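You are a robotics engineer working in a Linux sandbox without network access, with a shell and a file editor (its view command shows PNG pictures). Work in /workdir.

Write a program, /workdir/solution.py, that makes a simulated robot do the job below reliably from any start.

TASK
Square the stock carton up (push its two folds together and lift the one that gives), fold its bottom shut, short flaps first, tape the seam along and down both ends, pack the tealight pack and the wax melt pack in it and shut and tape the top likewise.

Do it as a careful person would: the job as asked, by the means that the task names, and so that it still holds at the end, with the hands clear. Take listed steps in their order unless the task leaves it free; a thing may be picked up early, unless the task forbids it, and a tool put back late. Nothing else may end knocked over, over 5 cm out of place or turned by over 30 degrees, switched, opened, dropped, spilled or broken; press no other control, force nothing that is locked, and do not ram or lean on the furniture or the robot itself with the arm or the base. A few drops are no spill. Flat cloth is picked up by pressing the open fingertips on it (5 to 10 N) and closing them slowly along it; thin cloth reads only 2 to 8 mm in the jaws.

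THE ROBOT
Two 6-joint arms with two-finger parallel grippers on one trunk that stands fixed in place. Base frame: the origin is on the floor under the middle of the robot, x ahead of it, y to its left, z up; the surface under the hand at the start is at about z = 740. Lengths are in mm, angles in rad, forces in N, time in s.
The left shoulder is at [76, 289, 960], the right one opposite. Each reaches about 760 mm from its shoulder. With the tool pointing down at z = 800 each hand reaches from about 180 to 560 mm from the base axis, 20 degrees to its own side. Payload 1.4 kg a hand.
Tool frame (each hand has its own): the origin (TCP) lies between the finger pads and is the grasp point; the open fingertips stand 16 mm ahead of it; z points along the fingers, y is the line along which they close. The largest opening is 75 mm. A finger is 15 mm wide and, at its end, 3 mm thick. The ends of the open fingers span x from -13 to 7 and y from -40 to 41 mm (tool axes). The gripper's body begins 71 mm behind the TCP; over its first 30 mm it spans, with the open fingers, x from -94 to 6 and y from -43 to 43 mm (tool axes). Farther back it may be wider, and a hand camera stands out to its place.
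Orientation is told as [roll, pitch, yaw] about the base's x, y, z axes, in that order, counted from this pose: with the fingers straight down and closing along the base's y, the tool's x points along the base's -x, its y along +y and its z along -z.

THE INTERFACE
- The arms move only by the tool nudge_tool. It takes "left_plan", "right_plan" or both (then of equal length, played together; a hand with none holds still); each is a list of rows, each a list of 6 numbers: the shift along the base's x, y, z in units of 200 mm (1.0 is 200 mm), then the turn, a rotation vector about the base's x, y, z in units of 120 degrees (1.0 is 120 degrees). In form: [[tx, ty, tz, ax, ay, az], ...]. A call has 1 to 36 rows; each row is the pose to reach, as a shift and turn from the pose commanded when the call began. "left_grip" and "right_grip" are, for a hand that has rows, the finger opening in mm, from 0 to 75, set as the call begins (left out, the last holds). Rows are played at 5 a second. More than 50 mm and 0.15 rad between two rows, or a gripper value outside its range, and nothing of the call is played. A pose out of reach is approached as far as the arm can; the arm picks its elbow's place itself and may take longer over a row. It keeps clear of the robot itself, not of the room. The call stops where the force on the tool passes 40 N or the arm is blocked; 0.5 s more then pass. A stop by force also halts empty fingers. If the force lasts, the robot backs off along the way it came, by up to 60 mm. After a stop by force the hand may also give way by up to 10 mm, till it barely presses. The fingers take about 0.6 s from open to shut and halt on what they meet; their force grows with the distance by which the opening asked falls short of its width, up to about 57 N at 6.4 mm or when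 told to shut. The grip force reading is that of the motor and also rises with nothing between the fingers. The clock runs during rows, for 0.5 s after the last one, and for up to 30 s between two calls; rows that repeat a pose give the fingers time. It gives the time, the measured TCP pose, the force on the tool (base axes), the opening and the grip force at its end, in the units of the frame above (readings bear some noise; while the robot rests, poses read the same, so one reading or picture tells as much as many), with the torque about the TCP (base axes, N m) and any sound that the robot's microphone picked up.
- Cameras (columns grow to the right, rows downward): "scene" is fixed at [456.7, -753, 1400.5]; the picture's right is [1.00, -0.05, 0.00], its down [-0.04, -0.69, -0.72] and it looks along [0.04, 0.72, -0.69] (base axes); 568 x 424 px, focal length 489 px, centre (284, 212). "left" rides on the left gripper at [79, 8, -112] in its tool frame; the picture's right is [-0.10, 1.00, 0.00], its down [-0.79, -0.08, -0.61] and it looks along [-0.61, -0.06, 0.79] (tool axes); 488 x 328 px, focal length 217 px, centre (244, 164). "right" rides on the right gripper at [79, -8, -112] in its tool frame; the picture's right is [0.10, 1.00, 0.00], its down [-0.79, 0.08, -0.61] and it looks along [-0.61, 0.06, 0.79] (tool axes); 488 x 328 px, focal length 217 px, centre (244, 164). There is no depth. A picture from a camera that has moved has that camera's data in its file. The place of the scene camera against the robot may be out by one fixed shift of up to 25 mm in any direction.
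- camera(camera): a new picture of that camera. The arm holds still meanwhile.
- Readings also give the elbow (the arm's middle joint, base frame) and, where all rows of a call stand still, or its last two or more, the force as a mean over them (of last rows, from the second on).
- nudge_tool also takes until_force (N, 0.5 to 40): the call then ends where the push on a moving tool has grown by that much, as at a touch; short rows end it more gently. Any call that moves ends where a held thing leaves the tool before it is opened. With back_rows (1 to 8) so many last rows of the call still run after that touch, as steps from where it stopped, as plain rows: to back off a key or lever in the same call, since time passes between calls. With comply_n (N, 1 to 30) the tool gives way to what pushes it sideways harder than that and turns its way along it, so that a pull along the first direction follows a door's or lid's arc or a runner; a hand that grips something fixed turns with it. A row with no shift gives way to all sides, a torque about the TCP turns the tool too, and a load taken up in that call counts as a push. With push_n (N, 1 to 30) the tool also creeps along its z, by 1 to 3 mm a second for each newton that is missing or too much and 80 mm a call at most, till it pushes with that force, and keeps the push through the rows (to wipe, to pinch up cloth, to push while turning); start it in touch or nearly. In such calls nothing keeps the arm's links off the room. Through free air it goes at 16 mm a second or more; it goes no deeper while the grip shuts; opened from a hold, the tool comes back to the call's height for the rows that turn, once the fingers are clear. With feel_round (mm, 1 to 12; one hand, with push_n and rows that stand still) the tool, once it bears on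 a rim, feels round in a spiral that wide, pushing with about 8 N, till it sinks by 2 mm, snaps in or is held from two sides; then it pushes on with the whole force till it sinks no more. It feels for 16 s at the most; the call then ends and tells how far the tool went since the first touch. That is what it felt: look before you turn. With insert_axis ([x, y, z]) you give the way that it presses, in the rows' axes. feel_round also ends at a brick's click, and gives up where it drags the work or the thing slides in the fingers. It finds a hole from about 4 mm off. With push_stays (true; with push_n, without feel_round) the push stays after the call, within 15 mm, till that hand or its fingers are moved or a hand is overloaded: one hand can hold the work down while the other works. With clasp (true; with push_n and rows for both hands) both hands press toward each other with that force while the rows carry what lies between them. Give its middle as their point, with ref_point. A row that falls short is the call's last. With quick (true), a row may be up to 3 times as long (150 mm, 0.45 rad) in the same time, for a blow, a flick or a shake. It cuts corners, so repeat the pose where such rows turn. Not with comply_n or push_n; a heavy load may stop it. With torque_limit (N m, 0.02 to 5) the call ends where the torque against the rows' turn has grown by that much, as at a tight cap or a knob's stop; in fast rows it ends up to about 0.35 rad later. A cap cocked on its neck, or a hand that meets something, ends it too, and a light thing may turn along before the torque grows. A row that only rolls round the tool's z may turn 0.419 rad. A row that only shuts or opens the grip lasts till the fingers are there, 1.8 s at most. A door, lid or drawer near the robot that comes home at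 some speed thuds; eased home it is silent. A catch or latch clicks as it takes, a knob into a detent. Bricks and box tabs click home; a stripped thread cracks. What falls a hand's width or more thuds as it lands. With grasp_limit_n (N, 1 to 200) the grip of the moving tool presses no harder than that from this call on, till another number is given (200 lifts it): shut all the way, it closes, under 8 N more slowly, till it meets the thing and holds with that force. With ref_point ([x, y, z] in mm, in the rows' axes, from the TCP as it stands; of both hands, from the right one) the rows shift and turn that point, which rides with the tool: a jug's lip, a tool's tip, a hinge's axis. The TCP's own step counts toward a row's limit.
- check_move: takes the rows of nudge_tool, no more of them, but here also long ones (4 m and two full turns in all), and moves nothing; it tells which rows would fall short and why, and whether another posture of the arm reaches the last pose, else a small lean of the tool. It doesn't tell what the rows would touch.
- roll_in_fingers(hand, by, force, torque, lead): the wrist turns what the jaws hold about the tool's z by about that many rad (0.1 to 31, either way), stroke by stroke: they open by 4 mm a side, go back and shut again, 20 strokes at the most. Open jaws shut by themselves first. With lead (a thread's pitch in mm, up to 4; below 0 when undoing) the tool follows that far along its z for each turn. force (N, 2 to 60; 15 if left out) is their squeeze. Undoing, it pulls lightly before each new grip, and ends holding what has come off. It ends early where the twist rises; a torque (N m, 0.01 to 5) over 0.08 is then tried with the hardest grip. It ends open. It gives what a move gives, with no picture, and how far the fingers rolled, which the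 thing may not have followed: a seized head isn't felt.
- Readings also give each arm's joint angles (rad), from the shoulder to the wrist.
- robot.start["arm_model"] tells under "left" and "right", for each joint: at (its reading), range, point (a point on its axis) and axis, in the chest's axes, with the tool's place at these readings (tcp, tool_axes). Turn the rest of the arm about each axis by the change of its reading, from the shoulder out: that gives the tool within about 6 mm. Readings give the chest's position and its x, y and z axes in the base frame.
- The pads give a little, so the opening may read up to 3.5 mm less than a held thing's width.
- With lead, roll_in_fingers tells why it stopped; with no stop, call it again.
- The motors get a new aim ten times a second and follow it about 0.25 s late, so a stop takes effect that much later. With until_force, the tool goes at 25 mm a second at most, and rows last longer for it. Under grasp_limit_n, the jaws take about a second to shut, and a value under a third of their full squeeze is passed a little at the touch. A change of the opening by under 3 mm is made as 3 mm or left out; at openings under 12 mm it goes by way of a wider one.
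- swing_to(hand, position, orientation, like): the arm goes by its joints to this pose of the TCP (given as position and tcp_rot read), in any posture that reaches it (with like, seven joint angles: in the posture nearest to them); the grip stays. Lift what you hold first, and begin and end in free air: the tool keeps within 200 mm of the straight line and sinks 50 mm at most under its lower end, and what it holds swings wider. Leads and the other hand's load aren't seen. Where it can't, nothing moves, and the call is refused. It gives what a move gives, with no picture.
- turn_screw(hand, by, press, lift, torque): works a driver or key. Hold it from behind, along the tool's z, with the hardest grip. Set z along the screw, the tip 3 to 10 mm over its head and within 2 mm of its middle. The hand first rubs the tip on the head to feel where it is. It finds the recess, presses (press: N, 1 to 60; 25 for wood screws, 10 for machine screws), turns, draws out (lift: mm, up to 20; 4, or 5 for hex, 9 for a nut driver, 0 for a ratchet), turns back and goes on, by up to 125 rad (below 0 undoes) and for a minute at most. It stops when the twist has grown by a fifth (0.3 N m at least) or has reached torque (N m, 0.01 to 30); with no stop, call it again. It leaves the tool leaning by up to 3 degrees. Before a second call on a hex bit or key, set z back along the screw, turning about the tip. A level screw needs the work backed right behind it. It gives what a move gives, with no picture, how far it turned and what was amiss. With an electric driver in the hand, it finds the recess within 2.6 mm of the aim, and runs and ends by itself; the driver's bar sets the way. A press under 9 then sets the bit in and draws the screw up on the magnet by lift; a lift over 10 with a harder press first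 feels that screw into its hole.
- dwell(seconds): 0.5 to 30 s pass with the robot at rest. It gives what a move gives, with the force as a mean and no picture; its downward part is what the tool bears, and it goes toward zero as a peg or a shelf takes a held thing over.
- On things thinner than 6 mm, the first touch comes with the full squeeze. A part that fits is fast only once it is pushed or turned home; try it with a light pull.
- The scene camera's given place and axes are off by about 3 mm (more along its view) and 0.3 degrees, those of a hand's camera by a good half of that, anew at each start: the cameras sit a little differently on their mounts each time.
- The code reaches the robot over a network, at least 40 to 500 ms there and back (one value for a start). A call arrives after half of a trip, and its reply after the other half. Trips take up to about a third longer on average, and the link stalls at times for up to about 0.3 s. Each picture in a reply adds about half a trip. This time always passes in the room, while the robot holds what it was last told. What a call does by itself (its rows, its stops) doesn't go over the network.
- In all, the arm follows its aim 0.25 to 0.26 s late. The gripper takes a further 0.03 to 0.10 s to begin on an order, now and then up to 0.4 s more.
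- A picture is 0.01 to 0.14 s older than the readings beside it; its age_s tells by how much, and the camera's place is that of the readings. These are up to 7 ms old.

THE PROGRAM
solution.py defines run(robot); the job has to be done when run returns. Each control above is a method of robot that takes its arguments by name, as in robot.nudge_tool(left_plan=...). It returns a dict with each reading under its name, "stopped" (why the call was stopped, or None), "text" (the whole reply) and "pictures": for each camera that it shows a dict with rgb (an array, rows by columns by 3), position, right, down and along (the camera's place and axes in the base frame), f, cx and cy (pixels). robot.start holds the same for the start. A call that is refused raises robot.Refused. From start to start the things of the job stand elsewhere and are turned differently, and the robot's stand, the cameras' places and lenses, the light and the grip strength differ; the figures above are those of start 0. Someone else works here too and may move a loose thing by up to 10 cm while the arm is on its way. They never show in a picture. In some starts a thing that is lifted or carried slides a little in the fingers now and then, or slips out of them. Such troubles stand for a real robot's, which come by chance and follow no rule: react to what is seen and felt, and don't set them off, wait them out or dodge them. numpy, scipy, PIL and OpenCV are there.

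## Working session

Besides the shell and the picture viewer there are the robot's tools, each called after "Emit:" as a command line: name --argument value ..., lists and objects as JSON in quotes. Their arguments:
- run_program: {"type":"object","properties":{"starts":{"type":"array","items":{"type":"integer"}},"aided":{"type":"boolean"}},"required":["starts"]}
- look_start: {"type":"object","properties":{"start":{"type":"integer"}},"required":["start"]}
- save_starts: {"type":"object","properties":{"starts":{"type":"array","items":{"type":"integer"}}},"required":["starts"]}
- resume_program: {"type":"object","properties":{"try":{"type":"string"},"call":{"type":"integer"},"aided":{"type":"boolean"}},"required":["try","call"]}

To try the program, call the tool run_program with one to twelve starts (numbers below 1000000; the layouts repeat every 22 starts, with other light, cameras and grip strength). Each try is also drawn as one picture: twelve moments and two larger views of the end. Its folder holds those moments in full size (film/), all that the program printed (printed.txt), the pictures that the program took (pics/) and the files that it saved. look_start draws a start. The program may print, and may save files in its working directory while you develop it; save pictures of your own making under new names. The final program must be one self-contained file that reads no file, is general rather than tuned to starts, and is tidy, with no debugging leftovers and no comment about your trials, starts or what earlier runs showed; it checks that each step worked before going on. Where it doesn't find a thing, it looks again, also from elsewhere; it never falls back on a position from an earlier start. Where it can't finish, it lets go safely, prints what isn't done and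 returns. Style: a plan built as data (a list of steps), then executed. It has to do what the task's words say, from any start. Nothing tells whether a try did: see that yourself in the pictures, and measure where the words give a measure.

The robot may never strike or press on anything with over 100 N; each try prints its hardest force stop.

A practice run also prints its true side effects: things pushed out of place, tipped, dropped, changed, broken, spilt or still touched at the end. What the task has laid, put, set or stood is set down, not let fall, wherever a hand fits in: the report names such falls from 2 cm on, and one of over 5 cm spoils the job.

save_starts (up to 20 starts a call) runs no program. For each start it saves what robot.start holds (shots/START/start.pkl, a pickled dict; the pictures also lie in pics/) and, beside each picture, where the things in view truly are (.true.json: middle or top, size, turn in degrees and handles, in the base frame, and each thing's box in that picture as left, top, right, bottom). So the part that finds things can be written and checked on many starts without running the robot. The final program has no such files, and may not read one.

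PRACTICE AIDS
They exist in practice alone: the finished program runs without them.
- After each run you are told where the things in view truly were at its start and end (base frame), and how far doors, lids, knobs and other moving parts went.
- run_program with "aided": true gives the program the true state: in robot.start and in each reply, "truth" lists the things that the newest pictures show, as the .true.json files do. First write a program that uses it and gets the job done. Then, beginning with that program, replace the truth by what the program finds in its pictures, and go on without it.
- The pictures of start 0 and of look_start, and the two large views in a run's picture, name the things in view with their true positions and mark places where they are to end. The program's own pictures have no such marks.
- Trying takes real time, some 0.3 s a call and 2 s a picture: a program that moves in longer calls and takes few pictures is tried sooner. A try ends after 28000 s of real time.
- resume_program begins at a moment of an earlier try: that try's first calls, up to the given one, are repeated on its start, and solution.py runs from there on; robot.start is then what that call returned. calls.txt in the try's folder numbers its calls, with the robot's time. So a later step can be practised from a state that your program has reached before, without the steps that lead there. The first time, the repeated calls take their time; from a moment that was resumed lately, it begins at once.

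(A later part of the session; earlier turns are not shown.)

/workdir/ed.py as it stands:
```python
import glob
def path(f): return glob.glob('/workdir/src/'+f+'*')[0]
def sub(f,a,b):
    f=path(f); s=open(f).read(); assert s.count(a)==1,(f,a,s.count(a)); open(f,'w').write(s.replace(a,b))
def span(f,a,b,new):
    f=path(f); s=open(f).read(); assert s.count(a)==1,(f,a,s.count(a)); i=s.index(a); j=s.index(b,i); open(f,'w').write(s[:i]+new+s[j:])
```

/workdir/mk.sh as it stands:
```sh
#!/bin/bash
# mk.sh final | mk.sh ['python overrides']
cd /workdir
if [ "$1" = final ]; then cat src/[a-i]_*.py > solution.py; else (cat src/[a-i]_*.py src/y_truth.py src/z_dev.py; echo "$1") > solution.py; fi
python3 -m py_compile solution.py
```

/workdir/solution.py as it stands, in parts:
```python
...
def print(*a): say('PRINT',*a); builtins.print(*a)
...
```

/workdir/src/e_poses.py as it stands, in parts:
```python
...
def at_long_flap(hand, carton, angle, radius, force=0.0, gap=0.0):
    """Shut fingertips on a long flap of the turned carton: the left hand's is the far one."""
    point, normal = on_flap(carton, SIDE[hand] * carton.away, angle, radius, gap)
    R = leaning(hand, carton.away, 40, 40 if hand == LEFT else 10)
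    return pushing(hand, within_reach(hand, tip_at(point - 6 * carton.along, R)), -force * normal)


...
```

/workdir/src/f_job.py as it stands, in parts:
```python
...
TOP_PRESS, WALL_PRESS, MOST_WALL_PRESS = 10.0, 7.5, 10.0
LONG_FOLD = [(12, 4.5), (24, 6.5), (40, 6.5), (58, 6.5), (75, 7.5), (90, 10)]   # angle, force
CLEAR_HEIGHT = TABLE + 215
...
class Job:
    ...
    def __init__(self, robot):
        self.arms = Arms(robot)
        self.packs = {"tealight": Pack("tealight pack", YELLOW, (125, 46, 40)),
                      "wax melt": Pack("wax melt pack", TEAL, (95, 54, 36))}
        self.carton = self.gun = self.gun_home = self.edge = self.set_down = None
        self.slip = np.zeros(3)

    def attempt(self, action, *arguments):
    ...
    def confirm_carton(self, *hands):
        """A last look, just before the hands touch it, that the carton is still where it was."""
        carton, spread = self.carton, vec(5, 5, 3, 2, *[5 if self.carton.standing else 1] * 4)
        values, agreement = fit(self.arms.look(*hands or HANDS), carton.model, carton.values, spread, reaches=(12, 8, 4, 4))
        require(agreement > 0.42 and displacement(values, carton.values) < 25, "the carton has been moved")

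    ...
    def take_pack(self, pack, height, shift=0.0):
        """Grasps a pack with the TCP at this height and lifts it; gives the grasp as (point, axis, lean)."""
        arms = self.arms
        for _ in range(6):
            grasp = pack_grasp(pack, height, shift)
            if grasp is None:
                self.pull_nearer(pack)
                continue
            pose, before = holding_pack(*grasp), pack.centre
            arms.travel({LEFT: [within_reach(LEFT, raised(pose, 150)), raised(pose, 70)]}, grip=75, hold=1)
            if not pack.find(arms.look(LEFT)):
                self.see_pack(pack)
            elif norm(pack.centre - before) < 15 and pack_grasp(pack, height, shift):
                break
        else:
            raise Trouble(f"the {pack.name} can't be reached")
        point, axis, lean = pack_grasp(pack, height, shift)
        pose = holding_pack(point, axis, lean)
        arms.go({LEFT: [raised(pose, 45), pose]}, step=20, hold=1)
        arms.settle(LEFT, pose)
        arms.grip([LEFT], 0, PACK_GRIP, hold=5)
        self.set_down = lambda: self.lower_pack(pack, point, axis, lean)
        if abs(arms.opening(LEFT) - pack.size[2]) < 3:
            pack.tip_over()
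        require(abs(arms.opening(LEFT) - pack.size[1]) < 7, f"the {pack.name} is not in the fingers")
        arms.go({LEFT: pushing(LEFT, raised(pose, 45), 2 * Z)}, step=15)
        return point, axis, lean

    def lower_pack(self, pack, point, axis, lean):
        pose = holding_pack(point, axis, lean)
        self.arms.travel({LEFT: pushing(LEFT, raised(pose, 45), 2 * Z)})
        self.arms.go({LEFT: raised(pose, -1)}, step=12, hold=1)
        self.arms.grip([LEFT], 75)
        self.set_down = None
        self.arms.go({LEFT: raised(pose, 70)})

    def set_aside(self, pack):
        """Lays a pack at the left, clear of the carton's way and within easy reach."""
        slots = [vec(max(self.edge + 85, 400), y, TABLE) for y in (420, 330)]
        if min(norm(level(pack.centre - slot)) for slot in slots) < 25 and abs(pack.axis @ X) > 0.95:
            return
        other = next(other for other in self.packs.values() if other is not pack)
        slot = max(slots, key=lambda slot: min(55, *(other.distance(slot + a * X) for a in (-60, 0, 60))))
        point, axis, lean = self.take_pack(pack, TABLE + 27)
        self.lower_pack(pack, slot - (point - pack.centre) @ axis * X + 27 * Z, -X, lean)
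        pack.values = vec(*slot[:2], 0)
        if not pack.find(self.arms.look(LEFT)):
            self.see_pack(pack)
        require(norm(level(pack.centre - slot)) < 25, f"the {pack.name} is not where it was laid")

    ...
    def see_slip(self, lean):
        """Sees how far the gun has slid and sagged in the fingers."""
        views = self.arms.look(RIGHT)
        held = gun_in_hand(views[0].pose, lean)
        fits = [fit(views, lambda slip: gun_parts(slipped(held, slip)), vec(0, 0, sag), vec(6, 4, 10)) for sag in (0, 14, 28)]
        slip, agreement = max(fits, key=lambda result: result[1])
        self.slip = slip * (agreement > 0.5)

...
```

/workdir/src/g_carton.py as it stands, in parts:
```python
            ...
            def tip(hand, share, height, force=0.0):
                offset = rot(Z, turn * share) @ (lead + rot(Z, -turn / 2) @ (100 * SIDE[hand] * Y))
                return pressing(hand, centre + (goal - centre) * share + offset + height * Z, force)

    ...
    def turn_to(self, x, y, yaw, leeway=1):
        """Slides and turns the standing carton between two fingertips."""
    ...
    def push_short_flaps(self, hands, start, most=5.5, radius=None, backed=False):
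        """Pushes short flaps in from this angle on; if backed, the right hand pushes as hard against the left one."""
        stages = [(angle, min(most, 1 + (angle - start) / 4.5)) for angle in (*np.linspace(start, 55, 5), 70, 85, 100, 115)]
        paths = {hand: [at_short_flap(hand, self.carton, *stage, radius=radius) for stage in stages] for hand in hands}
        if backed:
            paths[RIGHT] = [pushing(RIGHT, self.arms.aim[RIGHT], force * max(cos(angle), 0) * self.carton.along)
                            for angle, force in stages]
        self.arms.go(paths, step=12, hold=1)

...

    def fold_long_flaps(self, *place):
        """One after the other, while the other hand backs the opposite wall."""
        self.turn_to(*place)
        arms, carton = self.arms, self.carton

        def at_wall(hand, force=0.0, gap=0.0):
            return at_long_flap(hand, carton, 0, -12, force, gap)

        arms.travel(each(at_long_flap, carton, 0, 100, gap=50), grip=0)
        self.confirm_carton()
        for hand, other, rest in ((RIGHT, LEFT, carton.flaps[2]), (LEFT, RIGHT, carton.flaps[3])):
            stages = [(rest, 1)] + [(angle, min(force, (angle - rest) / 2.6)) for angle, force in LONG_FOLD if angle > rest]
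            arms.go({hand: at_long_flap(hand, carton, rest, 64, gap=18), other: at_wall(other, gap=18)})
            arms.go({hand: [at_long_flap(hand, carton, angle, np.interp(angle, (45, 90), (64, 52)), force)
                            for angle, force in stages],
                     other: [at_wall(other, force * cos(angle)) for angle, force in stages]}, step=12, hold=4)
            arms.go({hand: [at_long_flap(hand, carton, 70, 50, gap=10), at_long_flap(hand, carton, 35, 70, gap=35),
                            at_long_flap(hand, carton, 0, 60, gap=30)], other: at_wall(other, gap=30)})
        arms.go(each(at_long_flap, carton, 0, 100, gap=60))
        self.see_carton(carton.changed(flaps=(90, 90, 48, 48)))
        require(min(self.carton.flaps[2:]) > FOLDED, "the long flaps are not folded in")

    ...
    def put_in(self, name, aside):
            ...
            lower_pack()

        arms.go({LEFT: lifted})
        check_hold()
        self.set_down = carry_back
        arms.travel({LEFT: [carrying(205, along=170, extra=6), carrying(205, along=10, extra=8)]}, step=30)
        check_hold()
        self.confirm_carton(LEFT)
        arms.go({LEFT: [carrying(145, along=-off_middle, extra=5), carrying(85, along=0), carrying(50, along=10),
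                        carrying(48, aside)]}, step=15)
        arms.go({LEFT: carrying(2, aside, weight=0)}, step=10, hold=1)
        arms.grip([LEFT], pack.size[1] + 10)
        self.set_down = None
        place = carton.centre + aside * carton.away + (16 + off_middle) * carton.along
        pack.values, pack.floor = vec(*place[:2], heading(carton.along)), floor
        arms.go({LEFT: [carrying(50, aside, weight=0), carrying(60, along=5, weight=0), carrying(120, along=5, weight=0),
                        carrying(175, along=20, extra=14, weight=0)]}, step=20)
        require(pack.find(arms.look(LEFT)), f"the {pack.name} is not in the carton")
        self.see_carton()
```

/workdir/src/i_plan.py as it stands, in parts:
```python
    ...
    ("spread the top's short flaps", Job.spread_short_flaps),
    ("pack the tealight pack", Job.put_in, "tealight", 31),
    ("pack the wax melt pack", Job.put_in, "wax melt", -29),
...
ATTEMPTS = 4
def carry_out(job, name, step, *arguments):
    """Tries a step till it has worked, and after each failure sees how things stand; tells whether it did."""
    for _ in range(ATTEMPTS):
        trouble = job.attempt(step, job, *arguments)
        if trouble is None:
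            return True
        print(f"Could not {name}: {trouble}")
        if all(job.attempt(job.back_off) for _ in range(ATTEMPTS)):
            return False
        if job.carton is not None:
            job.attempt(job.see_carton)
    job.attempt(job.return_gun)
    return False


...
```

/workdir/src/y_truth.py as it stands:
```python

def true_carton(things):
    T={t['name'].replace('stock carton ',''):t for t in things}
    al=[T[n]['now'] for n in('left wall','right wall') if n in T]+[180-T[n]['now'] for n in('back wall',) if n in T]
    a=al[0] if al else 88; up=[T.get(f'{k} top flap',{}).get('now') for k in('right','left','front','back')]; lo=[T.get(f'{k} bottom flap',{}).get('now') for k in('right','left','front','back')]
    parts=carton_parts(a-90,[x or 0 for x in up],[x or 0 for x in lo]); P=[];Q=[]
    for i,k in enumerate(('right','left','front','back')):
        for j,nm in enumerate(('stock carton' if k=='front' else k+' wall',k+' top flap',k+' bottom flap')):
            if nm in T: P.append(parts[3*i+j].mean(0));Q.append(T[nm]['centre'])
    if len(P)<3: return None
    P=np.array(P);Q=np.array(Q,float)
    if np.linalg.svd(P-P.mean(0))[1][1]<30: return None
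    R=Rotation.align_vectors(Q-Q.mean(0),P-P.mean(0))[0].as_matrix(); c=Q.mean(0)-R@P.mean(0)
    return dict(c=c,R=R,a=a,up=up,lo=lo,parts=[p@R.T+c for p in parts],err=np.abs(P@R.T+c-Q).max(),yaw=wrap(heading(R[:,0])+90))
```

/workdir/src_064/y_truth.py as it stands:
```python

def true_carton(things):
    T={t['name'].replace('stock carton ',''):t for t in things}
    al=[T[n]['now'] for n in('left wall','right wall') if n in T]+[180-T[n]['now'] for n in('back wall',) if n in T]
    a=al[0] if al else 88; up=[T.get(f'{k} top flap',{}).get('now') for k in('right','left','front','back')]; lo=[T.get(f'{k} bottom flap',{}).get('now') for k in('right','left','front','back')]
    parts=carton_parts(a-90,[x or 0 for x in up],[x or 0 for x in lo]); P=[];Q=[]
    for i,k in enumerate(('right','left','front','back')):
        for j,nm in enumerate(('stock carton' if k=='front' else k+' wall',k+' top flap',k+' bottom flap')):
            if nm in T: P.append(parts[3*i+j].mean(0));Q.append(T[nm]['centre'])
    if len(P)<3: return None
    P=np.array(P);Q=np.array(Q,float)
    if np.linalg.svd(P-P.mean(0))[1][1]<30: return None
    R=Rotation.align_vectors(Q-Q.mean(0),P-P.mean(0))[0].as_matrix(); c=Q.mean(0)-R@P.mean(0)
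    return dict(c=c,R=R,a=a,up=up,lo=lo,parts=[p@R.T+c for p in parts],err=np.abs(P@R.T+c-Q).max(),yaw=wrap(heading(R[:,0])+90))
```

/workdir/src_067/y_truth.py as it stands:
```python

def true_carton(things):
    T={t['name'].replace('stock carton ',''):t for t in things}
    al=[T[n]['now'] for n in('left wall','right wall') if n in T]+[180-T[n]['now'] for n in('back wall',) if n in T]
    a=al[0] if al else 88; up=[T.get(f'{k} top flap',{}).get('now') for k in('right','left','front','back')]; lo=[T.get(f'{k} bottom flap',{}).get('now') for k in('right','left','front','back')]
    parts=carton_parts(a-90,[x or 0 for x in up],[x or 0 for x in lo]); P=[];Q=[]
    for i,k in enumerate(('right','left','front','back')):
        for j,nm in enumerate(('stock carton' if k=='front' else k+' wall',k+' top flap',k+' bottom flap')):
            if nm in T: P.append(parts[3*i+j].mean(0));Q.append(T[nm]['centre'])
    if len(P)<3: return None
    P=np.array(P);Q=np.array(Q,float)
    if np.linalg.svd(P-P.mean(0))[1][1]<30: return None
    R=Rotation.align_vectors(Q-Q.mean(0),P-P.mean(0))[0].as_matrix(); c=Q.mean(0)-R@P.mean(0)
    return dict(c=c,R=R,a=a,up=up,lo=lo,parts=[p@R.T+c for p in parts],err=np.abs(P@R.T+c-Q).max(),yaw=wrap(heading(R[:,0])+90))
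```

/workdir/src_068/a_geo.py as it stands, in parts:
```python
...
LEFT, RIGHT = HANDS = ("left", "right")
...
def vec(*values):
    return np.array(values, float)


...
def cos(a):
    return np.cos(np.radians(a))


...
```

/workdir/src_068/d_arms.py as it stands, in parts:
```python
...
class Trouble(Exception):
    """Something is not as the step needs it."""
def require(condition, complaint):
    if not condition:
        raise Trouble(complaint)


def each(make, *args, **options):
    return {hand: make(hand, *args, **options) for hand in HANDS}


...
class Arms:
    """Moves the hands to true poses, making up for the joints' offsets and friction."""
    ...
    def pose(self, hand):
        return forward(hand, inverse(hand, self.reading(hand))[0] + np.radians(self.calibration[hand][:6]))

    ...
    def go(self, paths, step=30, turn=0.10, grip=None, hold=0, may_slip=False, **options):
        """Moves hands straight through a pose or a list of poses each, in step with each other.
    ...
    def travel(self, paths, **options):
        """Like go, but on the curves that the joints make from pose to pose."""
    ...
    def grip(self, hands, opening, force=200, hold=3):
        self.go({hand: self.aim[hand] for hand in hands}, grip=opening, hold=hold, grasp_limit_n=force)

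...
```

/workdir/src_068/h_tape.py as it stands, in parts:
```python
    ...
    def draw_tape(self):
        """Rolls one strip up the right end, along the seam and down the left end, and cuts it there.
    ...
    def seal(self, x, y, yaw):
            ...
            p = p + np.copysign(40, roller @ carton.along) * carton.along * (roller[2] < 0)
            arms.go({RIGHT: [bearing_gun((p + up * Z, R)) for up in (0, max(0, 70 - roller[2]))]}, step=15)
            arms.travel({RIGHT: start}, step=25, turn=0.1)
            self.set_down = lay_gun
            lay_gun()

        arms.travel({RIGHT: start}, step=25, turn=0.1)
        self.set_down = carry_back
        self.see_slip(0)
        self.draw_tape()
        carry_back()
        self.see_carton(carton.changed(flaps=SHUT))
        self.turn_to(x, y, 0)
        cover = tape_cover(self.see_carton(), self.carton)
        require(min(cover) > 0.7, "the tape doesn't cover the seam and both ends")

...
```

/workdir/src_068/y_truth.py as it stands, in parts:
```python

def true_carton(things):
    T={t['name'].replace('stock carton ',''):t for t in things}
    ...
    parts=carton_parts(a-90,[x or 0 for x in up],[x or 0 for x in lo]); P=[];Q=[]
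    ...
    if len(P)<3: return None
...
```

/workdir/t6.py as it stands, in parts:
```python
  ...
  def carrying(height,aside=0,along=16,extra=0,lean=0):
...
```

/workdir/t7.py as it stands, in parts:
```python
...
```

```bash
cd /workdir && cat > e7.py <<'E'
from ed import *
span('g','        arms.go({LEFT: [carrying(145, along=-off_middle','        arms.grip([LEFT], pack.size[1] + 10)','''        arms.go({LEFT: [carrying(145, along=-off_middle, extra=5), carrying(95, along=0)]}, step=15)
        for aside in aside * vec(1, 1.2, 1.4):
            arms.go({LEFT: [carrying(66, aside, along=8), carrying(52, aside), carrying(2, aside, weight=0)]}, step=10, hold=1)
            if arms.pose(LEFT)[0][2] < floor + grip_height + 20:
                break
        else:
            raise Trouble(f"the {pack.name} doesn't go down to the carton's floor")
''')
sub('i','"tealight", 31)','"tealight", 37)')
sub('f','LONG_FOLD = [(12, 4.5), (24, 6.5), (40, 6.5), (58, 6.5), (75, 7.5), (90, 10)]','LONG_FOLD = [(12, 4.5), (24, 7), (40, 7.5), (58, 8.5), (75, 9), (90, 10)]')
sub('g','''            stages = [(rest, 1)] + [(angle, min(force, (angle - rest) / 2.6)) for angle, force in LONG_FOLD if angle > rest]
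            arms.go({hand: at_long_flap(hand, carton, rest, 64, gap=18)''','''            stages = [(rest, 1)] + [(angle, self.effort * min(force, (angle - rest) / 2.6))
                                    for angle, force in LONG_FOLD if angle > rest]
            arms.go({hand: at_long_flap(hand, carton, rest, 66, gap=18)''')
sub('g','np.interp(angle, (45, 90), (64, 52))','np.interp(angle, (45, 90), (66, 52))')
sub('g','''        stages = [(angle, min(most, 1 + (angle - start) / 4.5)) for angle in (*np.linspace(start, 55, 5), 70, 85, 100, 115)]
''','''        stages = [(angle, min(most * self.effort, 1 + (angle - start) / 4.5))
                  for angle in (*np.linspace(start, 55, 5), 70, 85, 100, 115)]
''')
sub('f','        self.slip = np.zeros(3)\n','        self.slip, self.effort = np.zeros(3), 1.0\n')
sub('i','''    """Tries a step till it has worked, and after each failure sees how things stand; tells whether it did."""
    for _ in range(ATTEMPTS):
''','''    """Tries a step till it has worked, and tells whether it did.

    After each failure it sees how things stand, and will push flaps a little harder.
    """
    for failures in range(ATTEMPTS):
        job.effort = 1 + 0.12 * failures
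''')
sub('h','''        self.see_slip(0)
        self.draw_tape()''','''        self.see_slip(0)
        require(abs(self.slip[2]) < 12, "the tape gun has sagged in the fingers")
        self.draw_tape()''')
E
python3 e7.py; grep -E '^== (7|12) ' runs/070_start1[12]/out.txt | cut -c1-110; ./mk.sh "TRUST_TAPE=False;RESUME=('070_start11',7);LAST=7"
```

```text
runs/070_start11/out.txt:== 7 fold the bottom's long flaps call 147 t250 real 270 cpu 15
runs/070_start11/out.txt:== 7 fold the bottom's long flaps call 176 t298 real 316 cpu 16
runs/070_start11/out.txt:== 7 fold the bottom's long flaps call 205 t347 real 357 cpu 17
runs/070_start11/out.txt:== 7 fold the bottom's long flaps call 223 t376 real 381 cpu 17
runs/070_start12/out.txt:== 7 fold the bottom's long flaps call 135 t238 real 271 cpu 15
runs/070_start12/out.txt:== 12 pack the tealight pack call 274 t504 real 626 cpu 19
runs/070_start12/out.txt:== 12 pack the tealight pack call 286 t522 real 639 cpu 20
```

Emit:
resume_program --try "070_start11" --call 147 --aided true

```text
start 11: the program ran to its end; ended at 297 s after 25 calls; force stops 0; side effects: none; picture: runs/071_start11/film.png
truly, at the start (base frame, mm): tealight pack middle [363.0, 115.0, 760.0], turned 99.0 degrees; stock carton inside top [494.0, -140.0, 823.0], turned -113.0 degrees; wax melt pack middle [600.0, 87.0, 758.0], turned -24.0 degrees; stock carton back bottom flap middle [389.0, -269.0, 751.0], turned to 0.0 degrees (shut 90.0, open 0.0); stock carton right bottom flap middle [381.0, -299.0, 745.0], turned to -0.0 degrees (shut 90.0, open 0.0); stock carton back wall middle [473.0, -305.0, 751.0], turned to 178.0 degrees (shut 90.0, open 0.0); stock carton right wall middle [462.0, -333.0, 745.0],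 turned to 2.0 degrees (shut 90.0, open 0.0); stock carton front bottom flap middle [451.0, -122.0, 742.0], turned to 0.0 degrees (shut 90.0, open 0.0); stock carton left bottom flap middle [466.0, -96.0, 748.0], turned to 0.0 degrees (shut 90.0, open 0.0); stock carton back top flap middle [558.0, -340.0, 751.0], turned to 0.0 degrees (shut 90.0, open 0.0); stock carton right top flap middle [542.0, -366.0, 745.0], turned to -0.0 degrees (shut 90.0, open 0.0); stock carton left wall middle [547.0, -129.0, 748.0], turned to 2.0 degrees (shut 90.0, open 0.0); stock carton front top flap middle [619.0, -192.0, 742.0], turned to 0.0 degrees (shut 90.0, open 0.0); stock carton left top flap middle [627.0, -163.0, 748.0], turned to 0.0 degrees (shut 90.0, open 0.0)
truly, at the end (base frame, mm): stock carton middle [433.0, -138.0, 871.0], turned -37.0 degrees; tealight pack middle [412.0, 418.0, 760.0], turned 179.0 degrees; stock carton front bottom flap middle [451.0, -114.0, 950.0], turned to 47.2 degrees (shut 90.0, open 0.0); stock carton right bottom flap middle [542.0, -117.0, 913.0], turned to 96.7 degrees (shut 90.0, open 0.0); stock carton left bottom flap middle [427.0, -33.0, 914.0], turned to 96.5 degrees (shut 90.0, open 0.0); stock carton front top flap middle [433.0, -138.0, 780.0], turned to 0.7 degrees (shut 90.0, open 0.0); blue tape gun middle [416.0, -504.0, 769.0], turned 48.0 degrees; stock carton right wall middle [574.0, -142.0, 871.0], turned to 87.6 degrees (shut 90.0, open 0.0); stock carton left wall middle [395.0, -7.0, 871.0], turned to 87.6 degrees (shut 90.0, open 0.0); stock carton back bottom flap middle [518.0, -36.0, 949.0], turned to 48.9 degrees (shut 90.0, open 0.0); stock carton right top flap middle [574.0, -142.0, 784.0], turned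 to 0.0 degrees (shut 90.0, open 0.0); stock carton left top flap middle [395.0, -7.0, 784.0], turned to -0.0 degrees (shut 90.0, open 0.0); stock carton back wall middle [536.0, -11.0, 871.0], turned to 92.4 degrees (shut 90.0, open 0.0); stock carton back top flap middle [536.0, -12.0, 780.0], turned to 0.7 degrees (shut 90.0, open 0.0)
truly, parts that move: stock carton back bottom flap turns from 90 (shut) to 0 (open) degrees: 0 at the start, 0 to 90.5 on the way, 48.9 at the end; stock carton right bottom flap turns from 90 (shut) to 0 (open) degrees: -0 at the start, -5.2 to 159.6 on the way, 96.7 at the end; stock carton back wall turns from 90 (shut) to 0 (open) degrees: 178 at the start, 45 to 178 on the way, 92.4 at the end; stock carton right wall turns from 90 (shut) to 0 (open) degrees: 2 at the start, 2 to 135 on the way, 87.6 at the end; stock carton front bottom flap turns from 90 (shut) to 0 (open) degrees: 0 at the start, -1.5 to 90.4 on the way, 47.2 at the end; stock carton left bottom flap turns from 90 (shut) to 0 (open) degrees: 0 at the start, -2.1 to 159.4 on the way, 96.5 at the end; stock carton back top flap turns from 90 (shut) to 0 (open) degrees: 0 at the start, 0 to 2.1 on the way, 0.7 at the end; stock carton right top flap turns from 90 (shut) to 0 (open) degrees: -0 at the start, -0 to -0 on the way, 0 at the end
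```

```bash
cd /workdir && python3 t7.py 071; ./mk.sh final; wc solution.py; python3 -m pyflakes solution.py 2>&1 | head; awk 'length>125' solution.py | wc -l
```

```text
071 11 R r33 z9 mv14 90/1 | L r62 z10 mv5 47/90
 1662 10220 82248 solution.py
python3.13: No module named pyflakes
6
```

```bash
cd /workdir && ./mk.sh "TRUST_TAPE=False;RESUME=('070_start11',7);LAST=7
_g1=Arms.go
def _g2(s,paths,*a,**k):
    if sys._getframe(1).f_code.co_name=='fold_long_flaps' and k.get('hold')==4:
        def fold_long_x(i): _g1(s,{h:p[i] for h,p in paths.items()},step=12)
        for i in range(len(paths[LEFT])): fold_long_x(i)
    else: _g1(s,paths,*a,**k)
Arms.go=_g2"
```

```text
(no output)
```

Emit:
resume_program --try "070_start11" --call 147 --aided true

```text
start 11: the program ran to its end; ended at 303 s after 37 calls; force stops 0; side effects: none; picture: runs/072_start11/film.png
truly, at the start (base frame, mm): tealight pack middle [363.0, 115.0, 760.0], turned 99.0 degrees; stock carton inside top [494.0, -140.0, 823.0], turned -113.0 degrees; wax melt pack middle [600.0, 87.0, 758.0], turned -24.0 degrees; stock carton back bottom flap middle [389.0, -269.0, 751.0], turned to 0.0 degrees (shut 90.0, open 0.0); stock carton right bottom flap middle [381.0, -299.0, 745.0], turned to -0.0 degrees (shut 90.0, open 0.0); stock carton back wall middle [473.0, -305.0, 751.0], turned to 178.0 degrees (shut 90.0, open 0.0); stock carton right wall middle [462.0, -333.0, 745.0], turned to 2.0 degrees (shut 90.0, open 0.0); stock carton front bottom flap middle [451.0, -122.0, 742.0], turned to 0.0 degrees (shut 90.0, open 0.0); stock carton left bottom flap middle [466.0, -96.0, 748.0], turned to 0.0 degrees (shut 90.0, open 0.0); stock carton back top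 flap middle [558.0, -340.0, 751.0], turned to 0.0 degrees (shut 90.0, open 0.0); stock carton right top flap middle [542.0, -366.0, 745.0], turned to -0.0 degrees (shut 90.0, open 0.0); stock carton left wall middle [547.0, -129.0, 748.0], turned to 2.0 degrees (shut 90.0, open 0.0); stock carton front top flap middle [619.0, -192.0, 742.0], turned to 0.0 degrees (shut 90.0, open 0.0); stock carton left top flap middle [627.0, -163.0, 748.0], turned to 0.0 degrees (shut 90.0, open 0.0)
truly, at the end (base frame, mm): stock carton middle [434.0, -138.0, 871.0], turned -37.0 degrees; tealight pack middle [412.0, 418.0, 760.0], turned 179.0 degrees; stock carton front bottom flap middle [451.0, -115.0, 951.0], turned to 45.6 degrees (shut 90.0, open 0.0); stock carton left bottom flap middle [427.0, -33.0, 914.0], turned to 96.5 degrees (shut 90.0, open 0.0); stock carton right bottom flap middle [543.0, -116.0, 913.0], turned to 96.8 degrees (shut 90.0, open 0.0); stock carton front top flap middle [434.0, -138.0, 780.0], turned to 0.8 degrees (shut 90.0, open 0.0); blue tape gun middle [416.0, -504.0, 769.0], turned 48.0 degrees; stock carton right wall middle [575.0, -141.0, 871.0], turned to 87.6 degrees (shut 90.0, open 0.0); stock carton left wall middle [395.0, -7.0, 871.0], turned to 87.6 degrees (shut 90.0, open 0.0); stock carton back bottom flap middle [518.0, -35.0, 949.0], turned to 48.5 degrees (shut 90.0, open 0.0); stock carton right top flap middle [575.0, -141.0, 784.0], turned to 0.0 degrees (shut 90.0, open 0.0); stock carton left top flap middle [395.0, -7.0, 784.0], turned to -0.0 degrees (shut 90.0, open 0.0); stock carton back wall middle [537.0, -11.0, 871.0], turned to 92.4 degrees (shut 90.0, open 0.0); stock carton back top flap middle [536.0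, -11.0, 780.0], turned to 0.9 degrees (shut 90.0, open 0.0)
truly, parts that move: stock carton back bottom flap turns from 90 (shut) to 0 (open) degrees: 0 at the start, 0 to 90.5 on the way, 48.5 at the end; stock carton right bottom flap turns from 90 (shut) to 0 (open) degrees: -0 at the start, -0 to 97 on the way, 96.8 at the end; stock carton back wall turns from 90 (shut) to 0 (open) degrees: 178 at the start, 92 to 178 on the way, 92.4 at the end; stock carton right wall turns from 90 (shut) to 0 (open) degrees: 2 at the start, 2 to 88 on the way, 87.6 at the end; stock carton front bottom flap turns from 90 (shut) to 0 (open) degrees: 0 at the start, -1.5 to 90.4 on the way, 45.6 at the end; stock carton left bottom flap turns from 90 (shut) to 0 (open) degrees: 0 at the start, 0 to 97.5 on the way, 96.5 at the end; stock carton back top flap turns from 90 (shut) to 0 (open) degrees: 0 at the start, -1 to 12.1 on the way, 0.9 at the end; stock carton right top flap turns from 90 (shut) to 0 (open) degrees: -0 at the start, -0 to -0 on the way, 0 at the end
```

```bash
cd /workdir && grep -E 'fold_long_x|carton #' runs/072_start11/out.txt | sed -E 's/ c[0-9]+ t[0-9]+//; s/ w0.0\/[0-9]*//g' | cut -c1-170
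```

```text
 carton #3 see_ q0.93 (481,-70,871) yaw 56 skew 2 (92,89,-1,-1) TRUE (482,-77,871) yaw 54 up (0,-0,-100) a 88 top 0/0/0/0 bot 97/97/-1/-0
  . fold_long_x:1814 |R(433,-149,1001) e(1,-2,-1) F(-4,-2,-0) |L(524,6,916) e(-0,2,-4) F(11,-2,-0) box(482,-75)54 a88 97/97/1/-0 
  . fold_long_x:1814 |R(442,-136,1003) e(-3,-8,-3) F(-8,-6,-3) |L(523,4,917) e(14,15,-5) F(6,1,-1) box(482,-76)54 a88 97/97/12/-0 
  . fold_long_x:1814 |R(449,-129,999) e(-4,-14,1) F(-7,-8,2) |L(520,6,913) e(20,23,-10) F(-2,7,0) box(480,-81)57 a88 97/97/11/3 
  . fold_long_x:1814 |R(456,-119,992) e(1,-13,16) F(-9,-9,5) |L(525,14,911) e(22,29,-12) F(9,5,-0) box(486,-72)58 a88 97/97/17/4 
  . fold_long_x:1814 |R(464,-108,970) e(13,-3,28) F(-4,-6,8) |L(526,15,910) e(17,26,-12) F(2,5,0) box(487,-72)57 a88 97/97/58/3 
  . fold_long_x:1814 |R(459,-108,938) e(18,4,27) F(-0,-3,8) |L(529,12,916) e(10,14,-5) F(12,-2,0) box(488,-68)54 a88 97/96/82/1 
  . fold_long_x:1814 |R(460,-107,931) e(32,17,46) F(-0,-0,12) |L(532,14,916) e(3,7,-3) F(3,-1,-2) box(489,-66)54 a88 97/96/90/1 
  . fold_long_x:1814 |L(528,8,998) e(2,3,-1) F(7,-1,2) |R(434,-147,925) e(1,-1,-0) F(-2,-1,0) box(485,-72)54 a88 97/96/46/2 
  . fold_long_x:1814 |L(519,-3,998) e(18,17,4) F(11,2,2) |R(435,-147,925) e(-6,-9,-10) F(-8,-5,-0) box(485,-71)54 a88 97/96/46/11 
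  . fold_long_x:1814 |L(512,-15,993) e(30,19,13) F(8,4,3) |R(435,-147,926) e(-10,-14,-17) F(-5,-5,-2) box(485,-72)54 a88 97/96/46/23 
  . fold_long_x:1814 |L(502,-30,978) e(29,11,21) F(10,1,5) |R(435,-147,926) e(-9,-12,-14) F(-4,-5,-0) box(485,-72)54 a88 97/96/46/45 
  . fold_long_x:1814 |L(493,-41,956) e(27,-1,33) F(5,1,7) |R(435,-147,925) e(-7,-9,-11) F(-4,-3,-0) box(485,-72)54 a88 97/96/46/69 
  . fold_long_x:1814 |L(489,-40,934) e(20,-11,40) F(4,-0,9) |R(434,-147,925) e(-2,-4,-4) F(3,-1,2) box(485,-72)54 a88 97/96/46/90 
  . fold_long_x:1814 |L(491,-36,932) e(16,-22,62) F(-0,1,13) |R(433,-150,923) e(2,-0,1) F(2,-0,2) box(485,-73)54 a88 97/96/46/90 
 carton #7 see_ q0.99 (484,-70,871) yaw 55 skew 2 (86,89,51,51) TRUE (485,-74,871) yaw 53 up (-0,0,-100) a 88 top 0/-0/1/1 bot 97/96/46/48
```

```bash
cd /workdir && cat > e8.py <<'E'
from ed import *
span('g','    def fold_long_flaps(','        arms.go(each(at_long_flap, carton, 0, 100, gap=60))','''    def fold_long_flaps(self, *place):
        """One after the other, while the other hand backs the carton, as high up as it can so that it doesn't tip."""
        self.turn_to(*place)
        arms, carton = self.arms, self.carton
        near, far = carton.flaps[2:]
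        arms.travel(each(at_long_flap, carton, 0, 100, gap=50), grip=0)
        self.confirm_carton()
        for hand, other, rest, height in ((RIGHT, LEFT, near, 14 if far < 12 else -10), (LEFT, RIGHT, far, -12)):
            def backing(force=0.0, gap=0.0):
                return at_long_flap(other, carton, 0, height, force, gap)

            stages = [(rest, 1)] + [(angle, self.effort * min(force, (angle - rest) / 2.6))
                                    for angle, force in LONG_FOLD if angle > rest]
            arms.go({hand: at_long_flap(hand, carton, rest, 59, gap=18), other: backing(gap=18)})
            arms.go({hand: [at_long_flap(hand, carton, angle, np.interp(angle, (45, 90), (58, 52)), force)
                            for angle, force in stages],
                     other: [backing(force * cos(angle)) for angle, force in stages]}, step=12, hold=4)
            arms.go({hand: [at_long_flap(hand, carton, 70, 50, gap=10), at_long_flap(hand, carton, 35, 70, gap=35),
                            at_long_flap(hand, carton, 0, 60, gap=30)], other: backing(gap=30)})
''')
sub('f','(24, 7), (40, 7.5), (58, 8.5), (75, 9)','(24, 7.5), (40, 8), (58, 9), (75, 9.5)')
E
python3 e8.py; cat > split.txt <<'E'
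_g1=Arms.go
def _g2(s,paths,*a,**k):
    if sys._getframe(1).f_code.co_name=='fold_long_flaps' and k.get('hold')==4:
        def fold_long_x(i): _g1(s,{h:p[i] for h,p in paths.items()},step=12)
        for i in range(len(paths[LEFT])): fold_long_x(i)
    else: _g1(s,paths,*a,**k)
Arms.go=_g2
E
./mk.sh "TRUST_TAPE=False;RESUME=('070_start11',7);LAST=7
$(cat split.txt)"
```

```text
(no output)
```

Emit:
resume_program --try "070_start11" --call 147 --aided true

```text
start 11: the program ran to its end; ended at 335 s after 63 calls; force stops 0; side effects: none; picture: runs/073_start11/film.png
truly, at the start (base frame, mm): tealight pack middle [363.0, 115.0, 760.0], turned 99.0 degrees; stock carton inside top [494.0, -140.0, 823.0], turned -113.0 degrees; wax melt pack middle [600.0, 87.0, 758.0], turned -24.0 degrees; stock carton back bottom flap middle [389.0, -269.0, 751.0], turned to 0.0 degrees (shut 90.0, open 0.0); stock carton right bottom flap middle [381.0, -299.0, 745.0], turned to -0.0 degrees (shut 90.0, open 0.0); stock carton back wall middle [473.0, -305.0, 751.0], turned to 178.0 degrees (shut 90.0, open 0.0); stock carton right wall middle [462.0, -333.0, 745.0], turned to 2.0 degrees (shut 90.0, open 0.0); stock carton front bottom flap middle [451.0, -122.0, 742.0], turned to 0.0 degrees (shut 90.0, open 0.0); stock carton left bottom flap middle [466.0, -96.0, 748.0], turned to 0.0 degrees (shut 90.0, open 0.0); stock carton back top flap middle [558.0, -340.0, 751.0], turned to 0.0 degrees (shut 90.0, open 0.0); stock carton right top flap middle [542.0, -366.0, 745.0], turned to -0.0 degrees (shut 90.0, open 0.0); stock carton left wall middle [547.0, -129.0, 748.0], turned to 2.0 degrees (shut 90.0, open 0.0); stock carton front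 top flap middle [619.0, -192.0, 742.0], turned to 0.0 degrees (shut 90.0, open 0.0); stock carton left top flap middle [627.0, -163.0, 748.0], turned to 0.0 degrees (shut 90.0, open 0.0)
truly, at the end (base frame, mm): stock carton middle [414.0, -158.0, 871.0], turned -37.0 degrees; tealight pack middle [412.0, 418.0, 760.0], turned 179.0 degrees; stock carton front bottom flap middle [432.0, -133.0, 948.0], turned to 49.6 degrees (shut 90.0, open 0.0); stock carton right bottom flap middle [523.0, -137.0, 913.0], turned to 96.8 degrees (shut 90.0, open 0.0); stock carton left bottom flap middle [408.0, -53.0, 914.0], turned to 96.5 degrees (shut 90.0, open 0.0); stock carton front top flap middle [414.0, -157.0, 780.0], turned to 0.9 degrees (shut 90.0, open 0.0); stock carton right wall middle [555.0, -162.0, 871.0], turned to 87.6 degrees (shut 90.0, open 0.0); stock carton back bottom flap middle [499.0, -56.0, 949.0], turned to 49.0 degrees (shut 90.0, open 0.0); stock carton left wall middle [377.0, -27.0, 871.0], turned to 87.6 degrees (shut 90.0, open 0.0); blue tape gun middle [416.0, -504.0, 769.0], turned 48.0 degrees; stock carton right top flap middle [555.0, -163.0, 784.0], turned to 0.0 degrees (shut 90.0, open 0.0); stock carton left top flap middle [377.0, -27.0, 784.0], turned to 0.0 degrees (shut 90.0, open 0.0); stock carton back wall middle [518.0, -32.0, 871.0], turned to 92.4 degrees (shut 90.0, open 0.0); stock carton back top flap middle [517.0, -32.0, 780.0], turned to 0.8 degrees (shut 90.0, open 0.0)
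truly, parts that move: stock carton back bottom flap turns from 90 (shut) to 0 (open) degrees: 0 at the start, 0 to 90.5 on the way, 49 at the end; stock carton right bottom flap turns from 90 (shut) to 0 (open) degrees: -0 at the start, -0 to 97 on the way, 96.8 at the end; stock carton back wall turns from 90 (shut) to 0 (open) degrees: 178 at the start, 92.4 to 178 on the way, 92.4 at the end; stock carton right wall turns from 90 (shut) to 0 (open) degrees: 2 at the start, 2 to 87.6 on the way, 87.6 at the end; stock carton front bottom flap turns from 90 (shut) to 0 (open) degrees: 0 at the start, -1.5 to 90.4 on the way, 49.6 at the end; stock carton left bottom flap turns from 90 (shut) to 0 (open) degrees: 0 at the start, 0 to 97.5 on the way, 96.5 at the end; stock carton back top flap turns from 90 (shut) to 0 (open) degrees: 0 at the start, -4.5 to 1.8 on the way, 0.8 at the end; stock carton right top flap turns from 90 (shut) to 0 (open) degrees: -0 at the start, -0 to -0 on the way, 0 at the end
Could not fold the bottom's long flaps: the long flaps are not folded in
```

```bash
cd /workdir && grep -E 'fold_long_x|carton #' runs/073_start11/out.txt | sed -E 's/ c[0-9]+ t[0-9]+//; s/ w0.0\/[0-9]*//g' | cut -c1-170
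```

```text
 carton #3 see_ q0.93 (481,-70,871) yaw 56 skew 2 (92,89,-1,-1) TRUE (482,-77,871) yaw 54 up (-0,-0,-100) a 88 top 0/0/0/1 bot 97/97/-1/-0
  . fold_long_x:1814 |R(433,-150,994) e(0,-2,-1) F(-6,-2,-2) |L(525,6,943) e(1,2,-3) F(7,-1,1) box(483,-76)54 a88 97/97/1/-0 
  . fold_long_x:1814 |R(440,-139,993) e(-4,-9,-5) F(-10,-6,-3) |L(524,4,944) e(14,14,-5) F(1,3,-2) box(483,-76)54 a88 97/97/12/0 
  . fold_long_x:1814 |R(445,-128,986) e(-6,-12,-5) F(-9,-8,1) |L(523,3,944) e(25,22,-6) F(9,3,-1) box(483,-76)54 a88 97/97/24/1 
  . fold_long_x:1814 |R(453,-117,977) e(1,-7,8) F(-8,-7,1) |L(524,3,944) e(22,20,-6) F(2,5,-1) box(483,-76)54 a88 97/97/40/1 
  . fold_long_x:1814 |R(460,-107,961) e(13,3,23) F(-1,-3,7) |L(524,4,944) e(16,16,-5) F(13,0,1) box(483,-76)54 a88 97/97/60/1 
  . fold_long_x:1814 |R(463,-103,941) e(25,12,33) F(3,-0,8) |L(523,5,944) e(5,7,-3) F(-2,0,-1) box(482,-77)54 a88 97/97/81/1 
  . fold_long_x:1814 |R(463,-105,931) e(35,19,46) F(4,1,11) |L(529,8,944) e(-0,0,-2) F(6,-2,0) box(480,-79)54 a88 97/97/90/1 
  . fold_long_x:1814 |L(527,7,989) e(1,3,-2) F(9,-2,2) |R(434,-149,924) e(1,-2,-1) F(-5,-2,-1) box(485,-73)54 a88 97/97/46/2 
  . fold_long_x:1814 |L(521,-2,989) e(19,16,3) F(4,4,-0) |R(435,-147,925) e(-7,-9,-11) F(-2,-4,0) box(485,-72)53 a88 97/97/46/10 
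  . fold_long_x:1814 |L(515,-11,986) e(34,23,15) F(10,4,4) |R(435,-147,925) e(-11,-15,-19) F(-7,-5,-1) box(485,-73)53 a88 97/97/46/20 
  . fold_long_x:1814 |L(515,-16,971) e(42,22,21) F(5,6,3) |R(435,-147,925) e(-10,-13,-17) F(-4,-5,0) box(485,-73)53 a88 97/97/46/30 
  . fold_long_x:1814 |L(525,-13,951) e(58,23,33) F(10,7,6) |R(433,-149,923) e(-9,-11,-14) F(-3,-3,2) box(484,-75)53 a88 97/97/46/26 
  . fold_long_x:1814 |L(525,-9,932) e(56,18,41) F(5,7,11) |R(430,-152,920) e(-7,-9,-10) F(-1,-3,3) box(481,-78)53 a88 97/97/46/12 
  . fold_long_x:1814 |L(524,-10,930) e(48,5,61) F(3,6,14) |R(428,-156,917) e(-3,-6,-5) F(-2,-2,2) box(479,-81)53 a88 97/97/46/12 
 carton #7 see_ q0.96 (463,-90,871) yaw 55 skew 2 (87,88,52,13) TRUE (464,-94,871) yaw 53 up (0,0,-100) a 88 top 0/0/1/-1 bot 97/96/46/12
 carton #9 see_ q0.95 (462,-90,871) yaw 55 skew 2 (84,88,48,13) TRUE (464,-94,871) yaw 53 up (0,0,-100) a 88 top 0/0/1/-1 bot 97/96/46/12
  . fold_long_x:1814 |R(437,-132,973) e(1,-1,0) F(-1,-1,3) |L(508,-14,919) e(0,1,-3) F(8,-2,-0) box(464,-94)53 a88 97/96/46/12 
  . fold_long_x:1814 |R(440,-128,963) e(6,1,8) F(-2,-2,3) |L(506,-16,919) e(5,5,-4) F(1,1,-1) box(463,-95)53 a88 97/96/59/12 
  . fold_long_x:1814 |R(438,-127,933) e(21,8,26) F(0,-2,5) |L(502,-20,920) e(3,3,-3) F(2,-0,-1) box(459,-100)53 a88 97/96/89/12 
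  . fold_long_x:1814 |R(441,-125,931) e(37,19,48) F(2,-0,12) |L(508,-13,919) e(-3,-1,-2) F(4,-3,-1) box(461,-97)53 a88 97/96/90/12 
  . fold_long_x:1814 |L(501,-24,988) e(2,2,-0) F(8,-2,3) |R(414,-169,924) e(-0,-3,-1) F(-5,-2,-1) box(464,-94)53 a88 97/96/50/14 
  . fold_long_x:1814 |L(494,-33,986) e(20,12,10) F(11,1,3) |R(414,-167,924) e(-7,-10,-11) F(-5,-5,-1) box(464,-93)53 a88 97/96/50/23 
  . fold_long_x:1814 |L(482,-49,969) e(33,8,23) F(3,5,5) |R(415,-167,924) e(-12,-14,-18) F(-8,-6,-3) box(465,-93)53 a88 97/96/50/50 
  . fold_long_x:1814 |L(475,-58,948) e(32,-4,36) F(3,3,8) |R(414,-167,924) e(-9,-11,-14) F(-2,-4,1) box(465,-92)53 a88 97/96/50/76 
  . fold_long_x:1814 |L(469,-57,934) e(24,-15,50) F(4,1,11) |R(414,-167,924) e(-3,-5,-7) F(-2,-2,0) box(465,-91)53 a88 97/96/50/90 
  . fold_long_x:1814 |L(470,-56,932) e(17,-27,70) F(2,-0,15) |R(413,-170,921) e(1,-2,-1) F(1,0,2) box(463,-93)53 a88 97/96/50/90 
 carton #13 see_ q0.95 (464,-91,871) yaw 55 skew 3 (86,89,56,51) TRUE (466,-95,871) yaw 53 up (0,0,-100) a 88 top 0/0/1/1 bot 97/96/50/49
```

```bash
cd /workdir && python3 - <<'E'
from ed import *
sub('g','rest, 59, gap=18','rest, 66, gap=18')
sub('g','(45, 90), (58, 52))','(45, 90), (66, 52))')
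E
./mk.sh final; cp solution.py final_a.py; cp -r src src_073; python3 - <<'E'
import ast,re
s=open('/workdir/solution.py').read(); t=ast.parse(s)
names=[n.name for n in ast.walk(t) if isinstance(n,(ast.FunctionDef,ast.ClassDef))]+[x.id for n in t.body if isinstance(n,ast.Assign) for tg in n.targets for x in ast.walk(tg) if isinstance(x,ast.Name)]
print([n for n in set(names) if len(re.findall(r'\b'+n+r'\b',s))<2])
for f in ast.walk(t):
    if isinstance(f,ast.FunctionDef):
        st={x.id for x in ast.walk(f) if isinstance(x,ast.Name) and isinstance(x.ctx,ast.Store)}|{a.arg for a in f.args.args}; ld={x.id for x in ast.walk(f) if isinstance(x,ast.Name) and isinstance(x.ctx,ast.Load)}
        if st-ld-{'_','self'}: print(f.name,st-ld-{'_','self'})
E
```

```text
[]
lower_pack {'pack'}
```

```bash
cd /workdir && python3 - <<'E'
from ed import *
sub('f','self.lower_pack(pack, point, axis, lean)','self.lower_pack(point, axis, lean)')
sub('f','def lower_pack(self, pack, point','def lower_pack(self, point')
sub('f','self.lower_pack(pack, slot','self.lower_pack(slot')
E
./mk.sh 'TRUST_TAPE=False'; df -h /workdir | tail -1; du -sh runs
```

```text
/dev/vda        252G  3.2G   78G   4% /
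1.8G	runs
```

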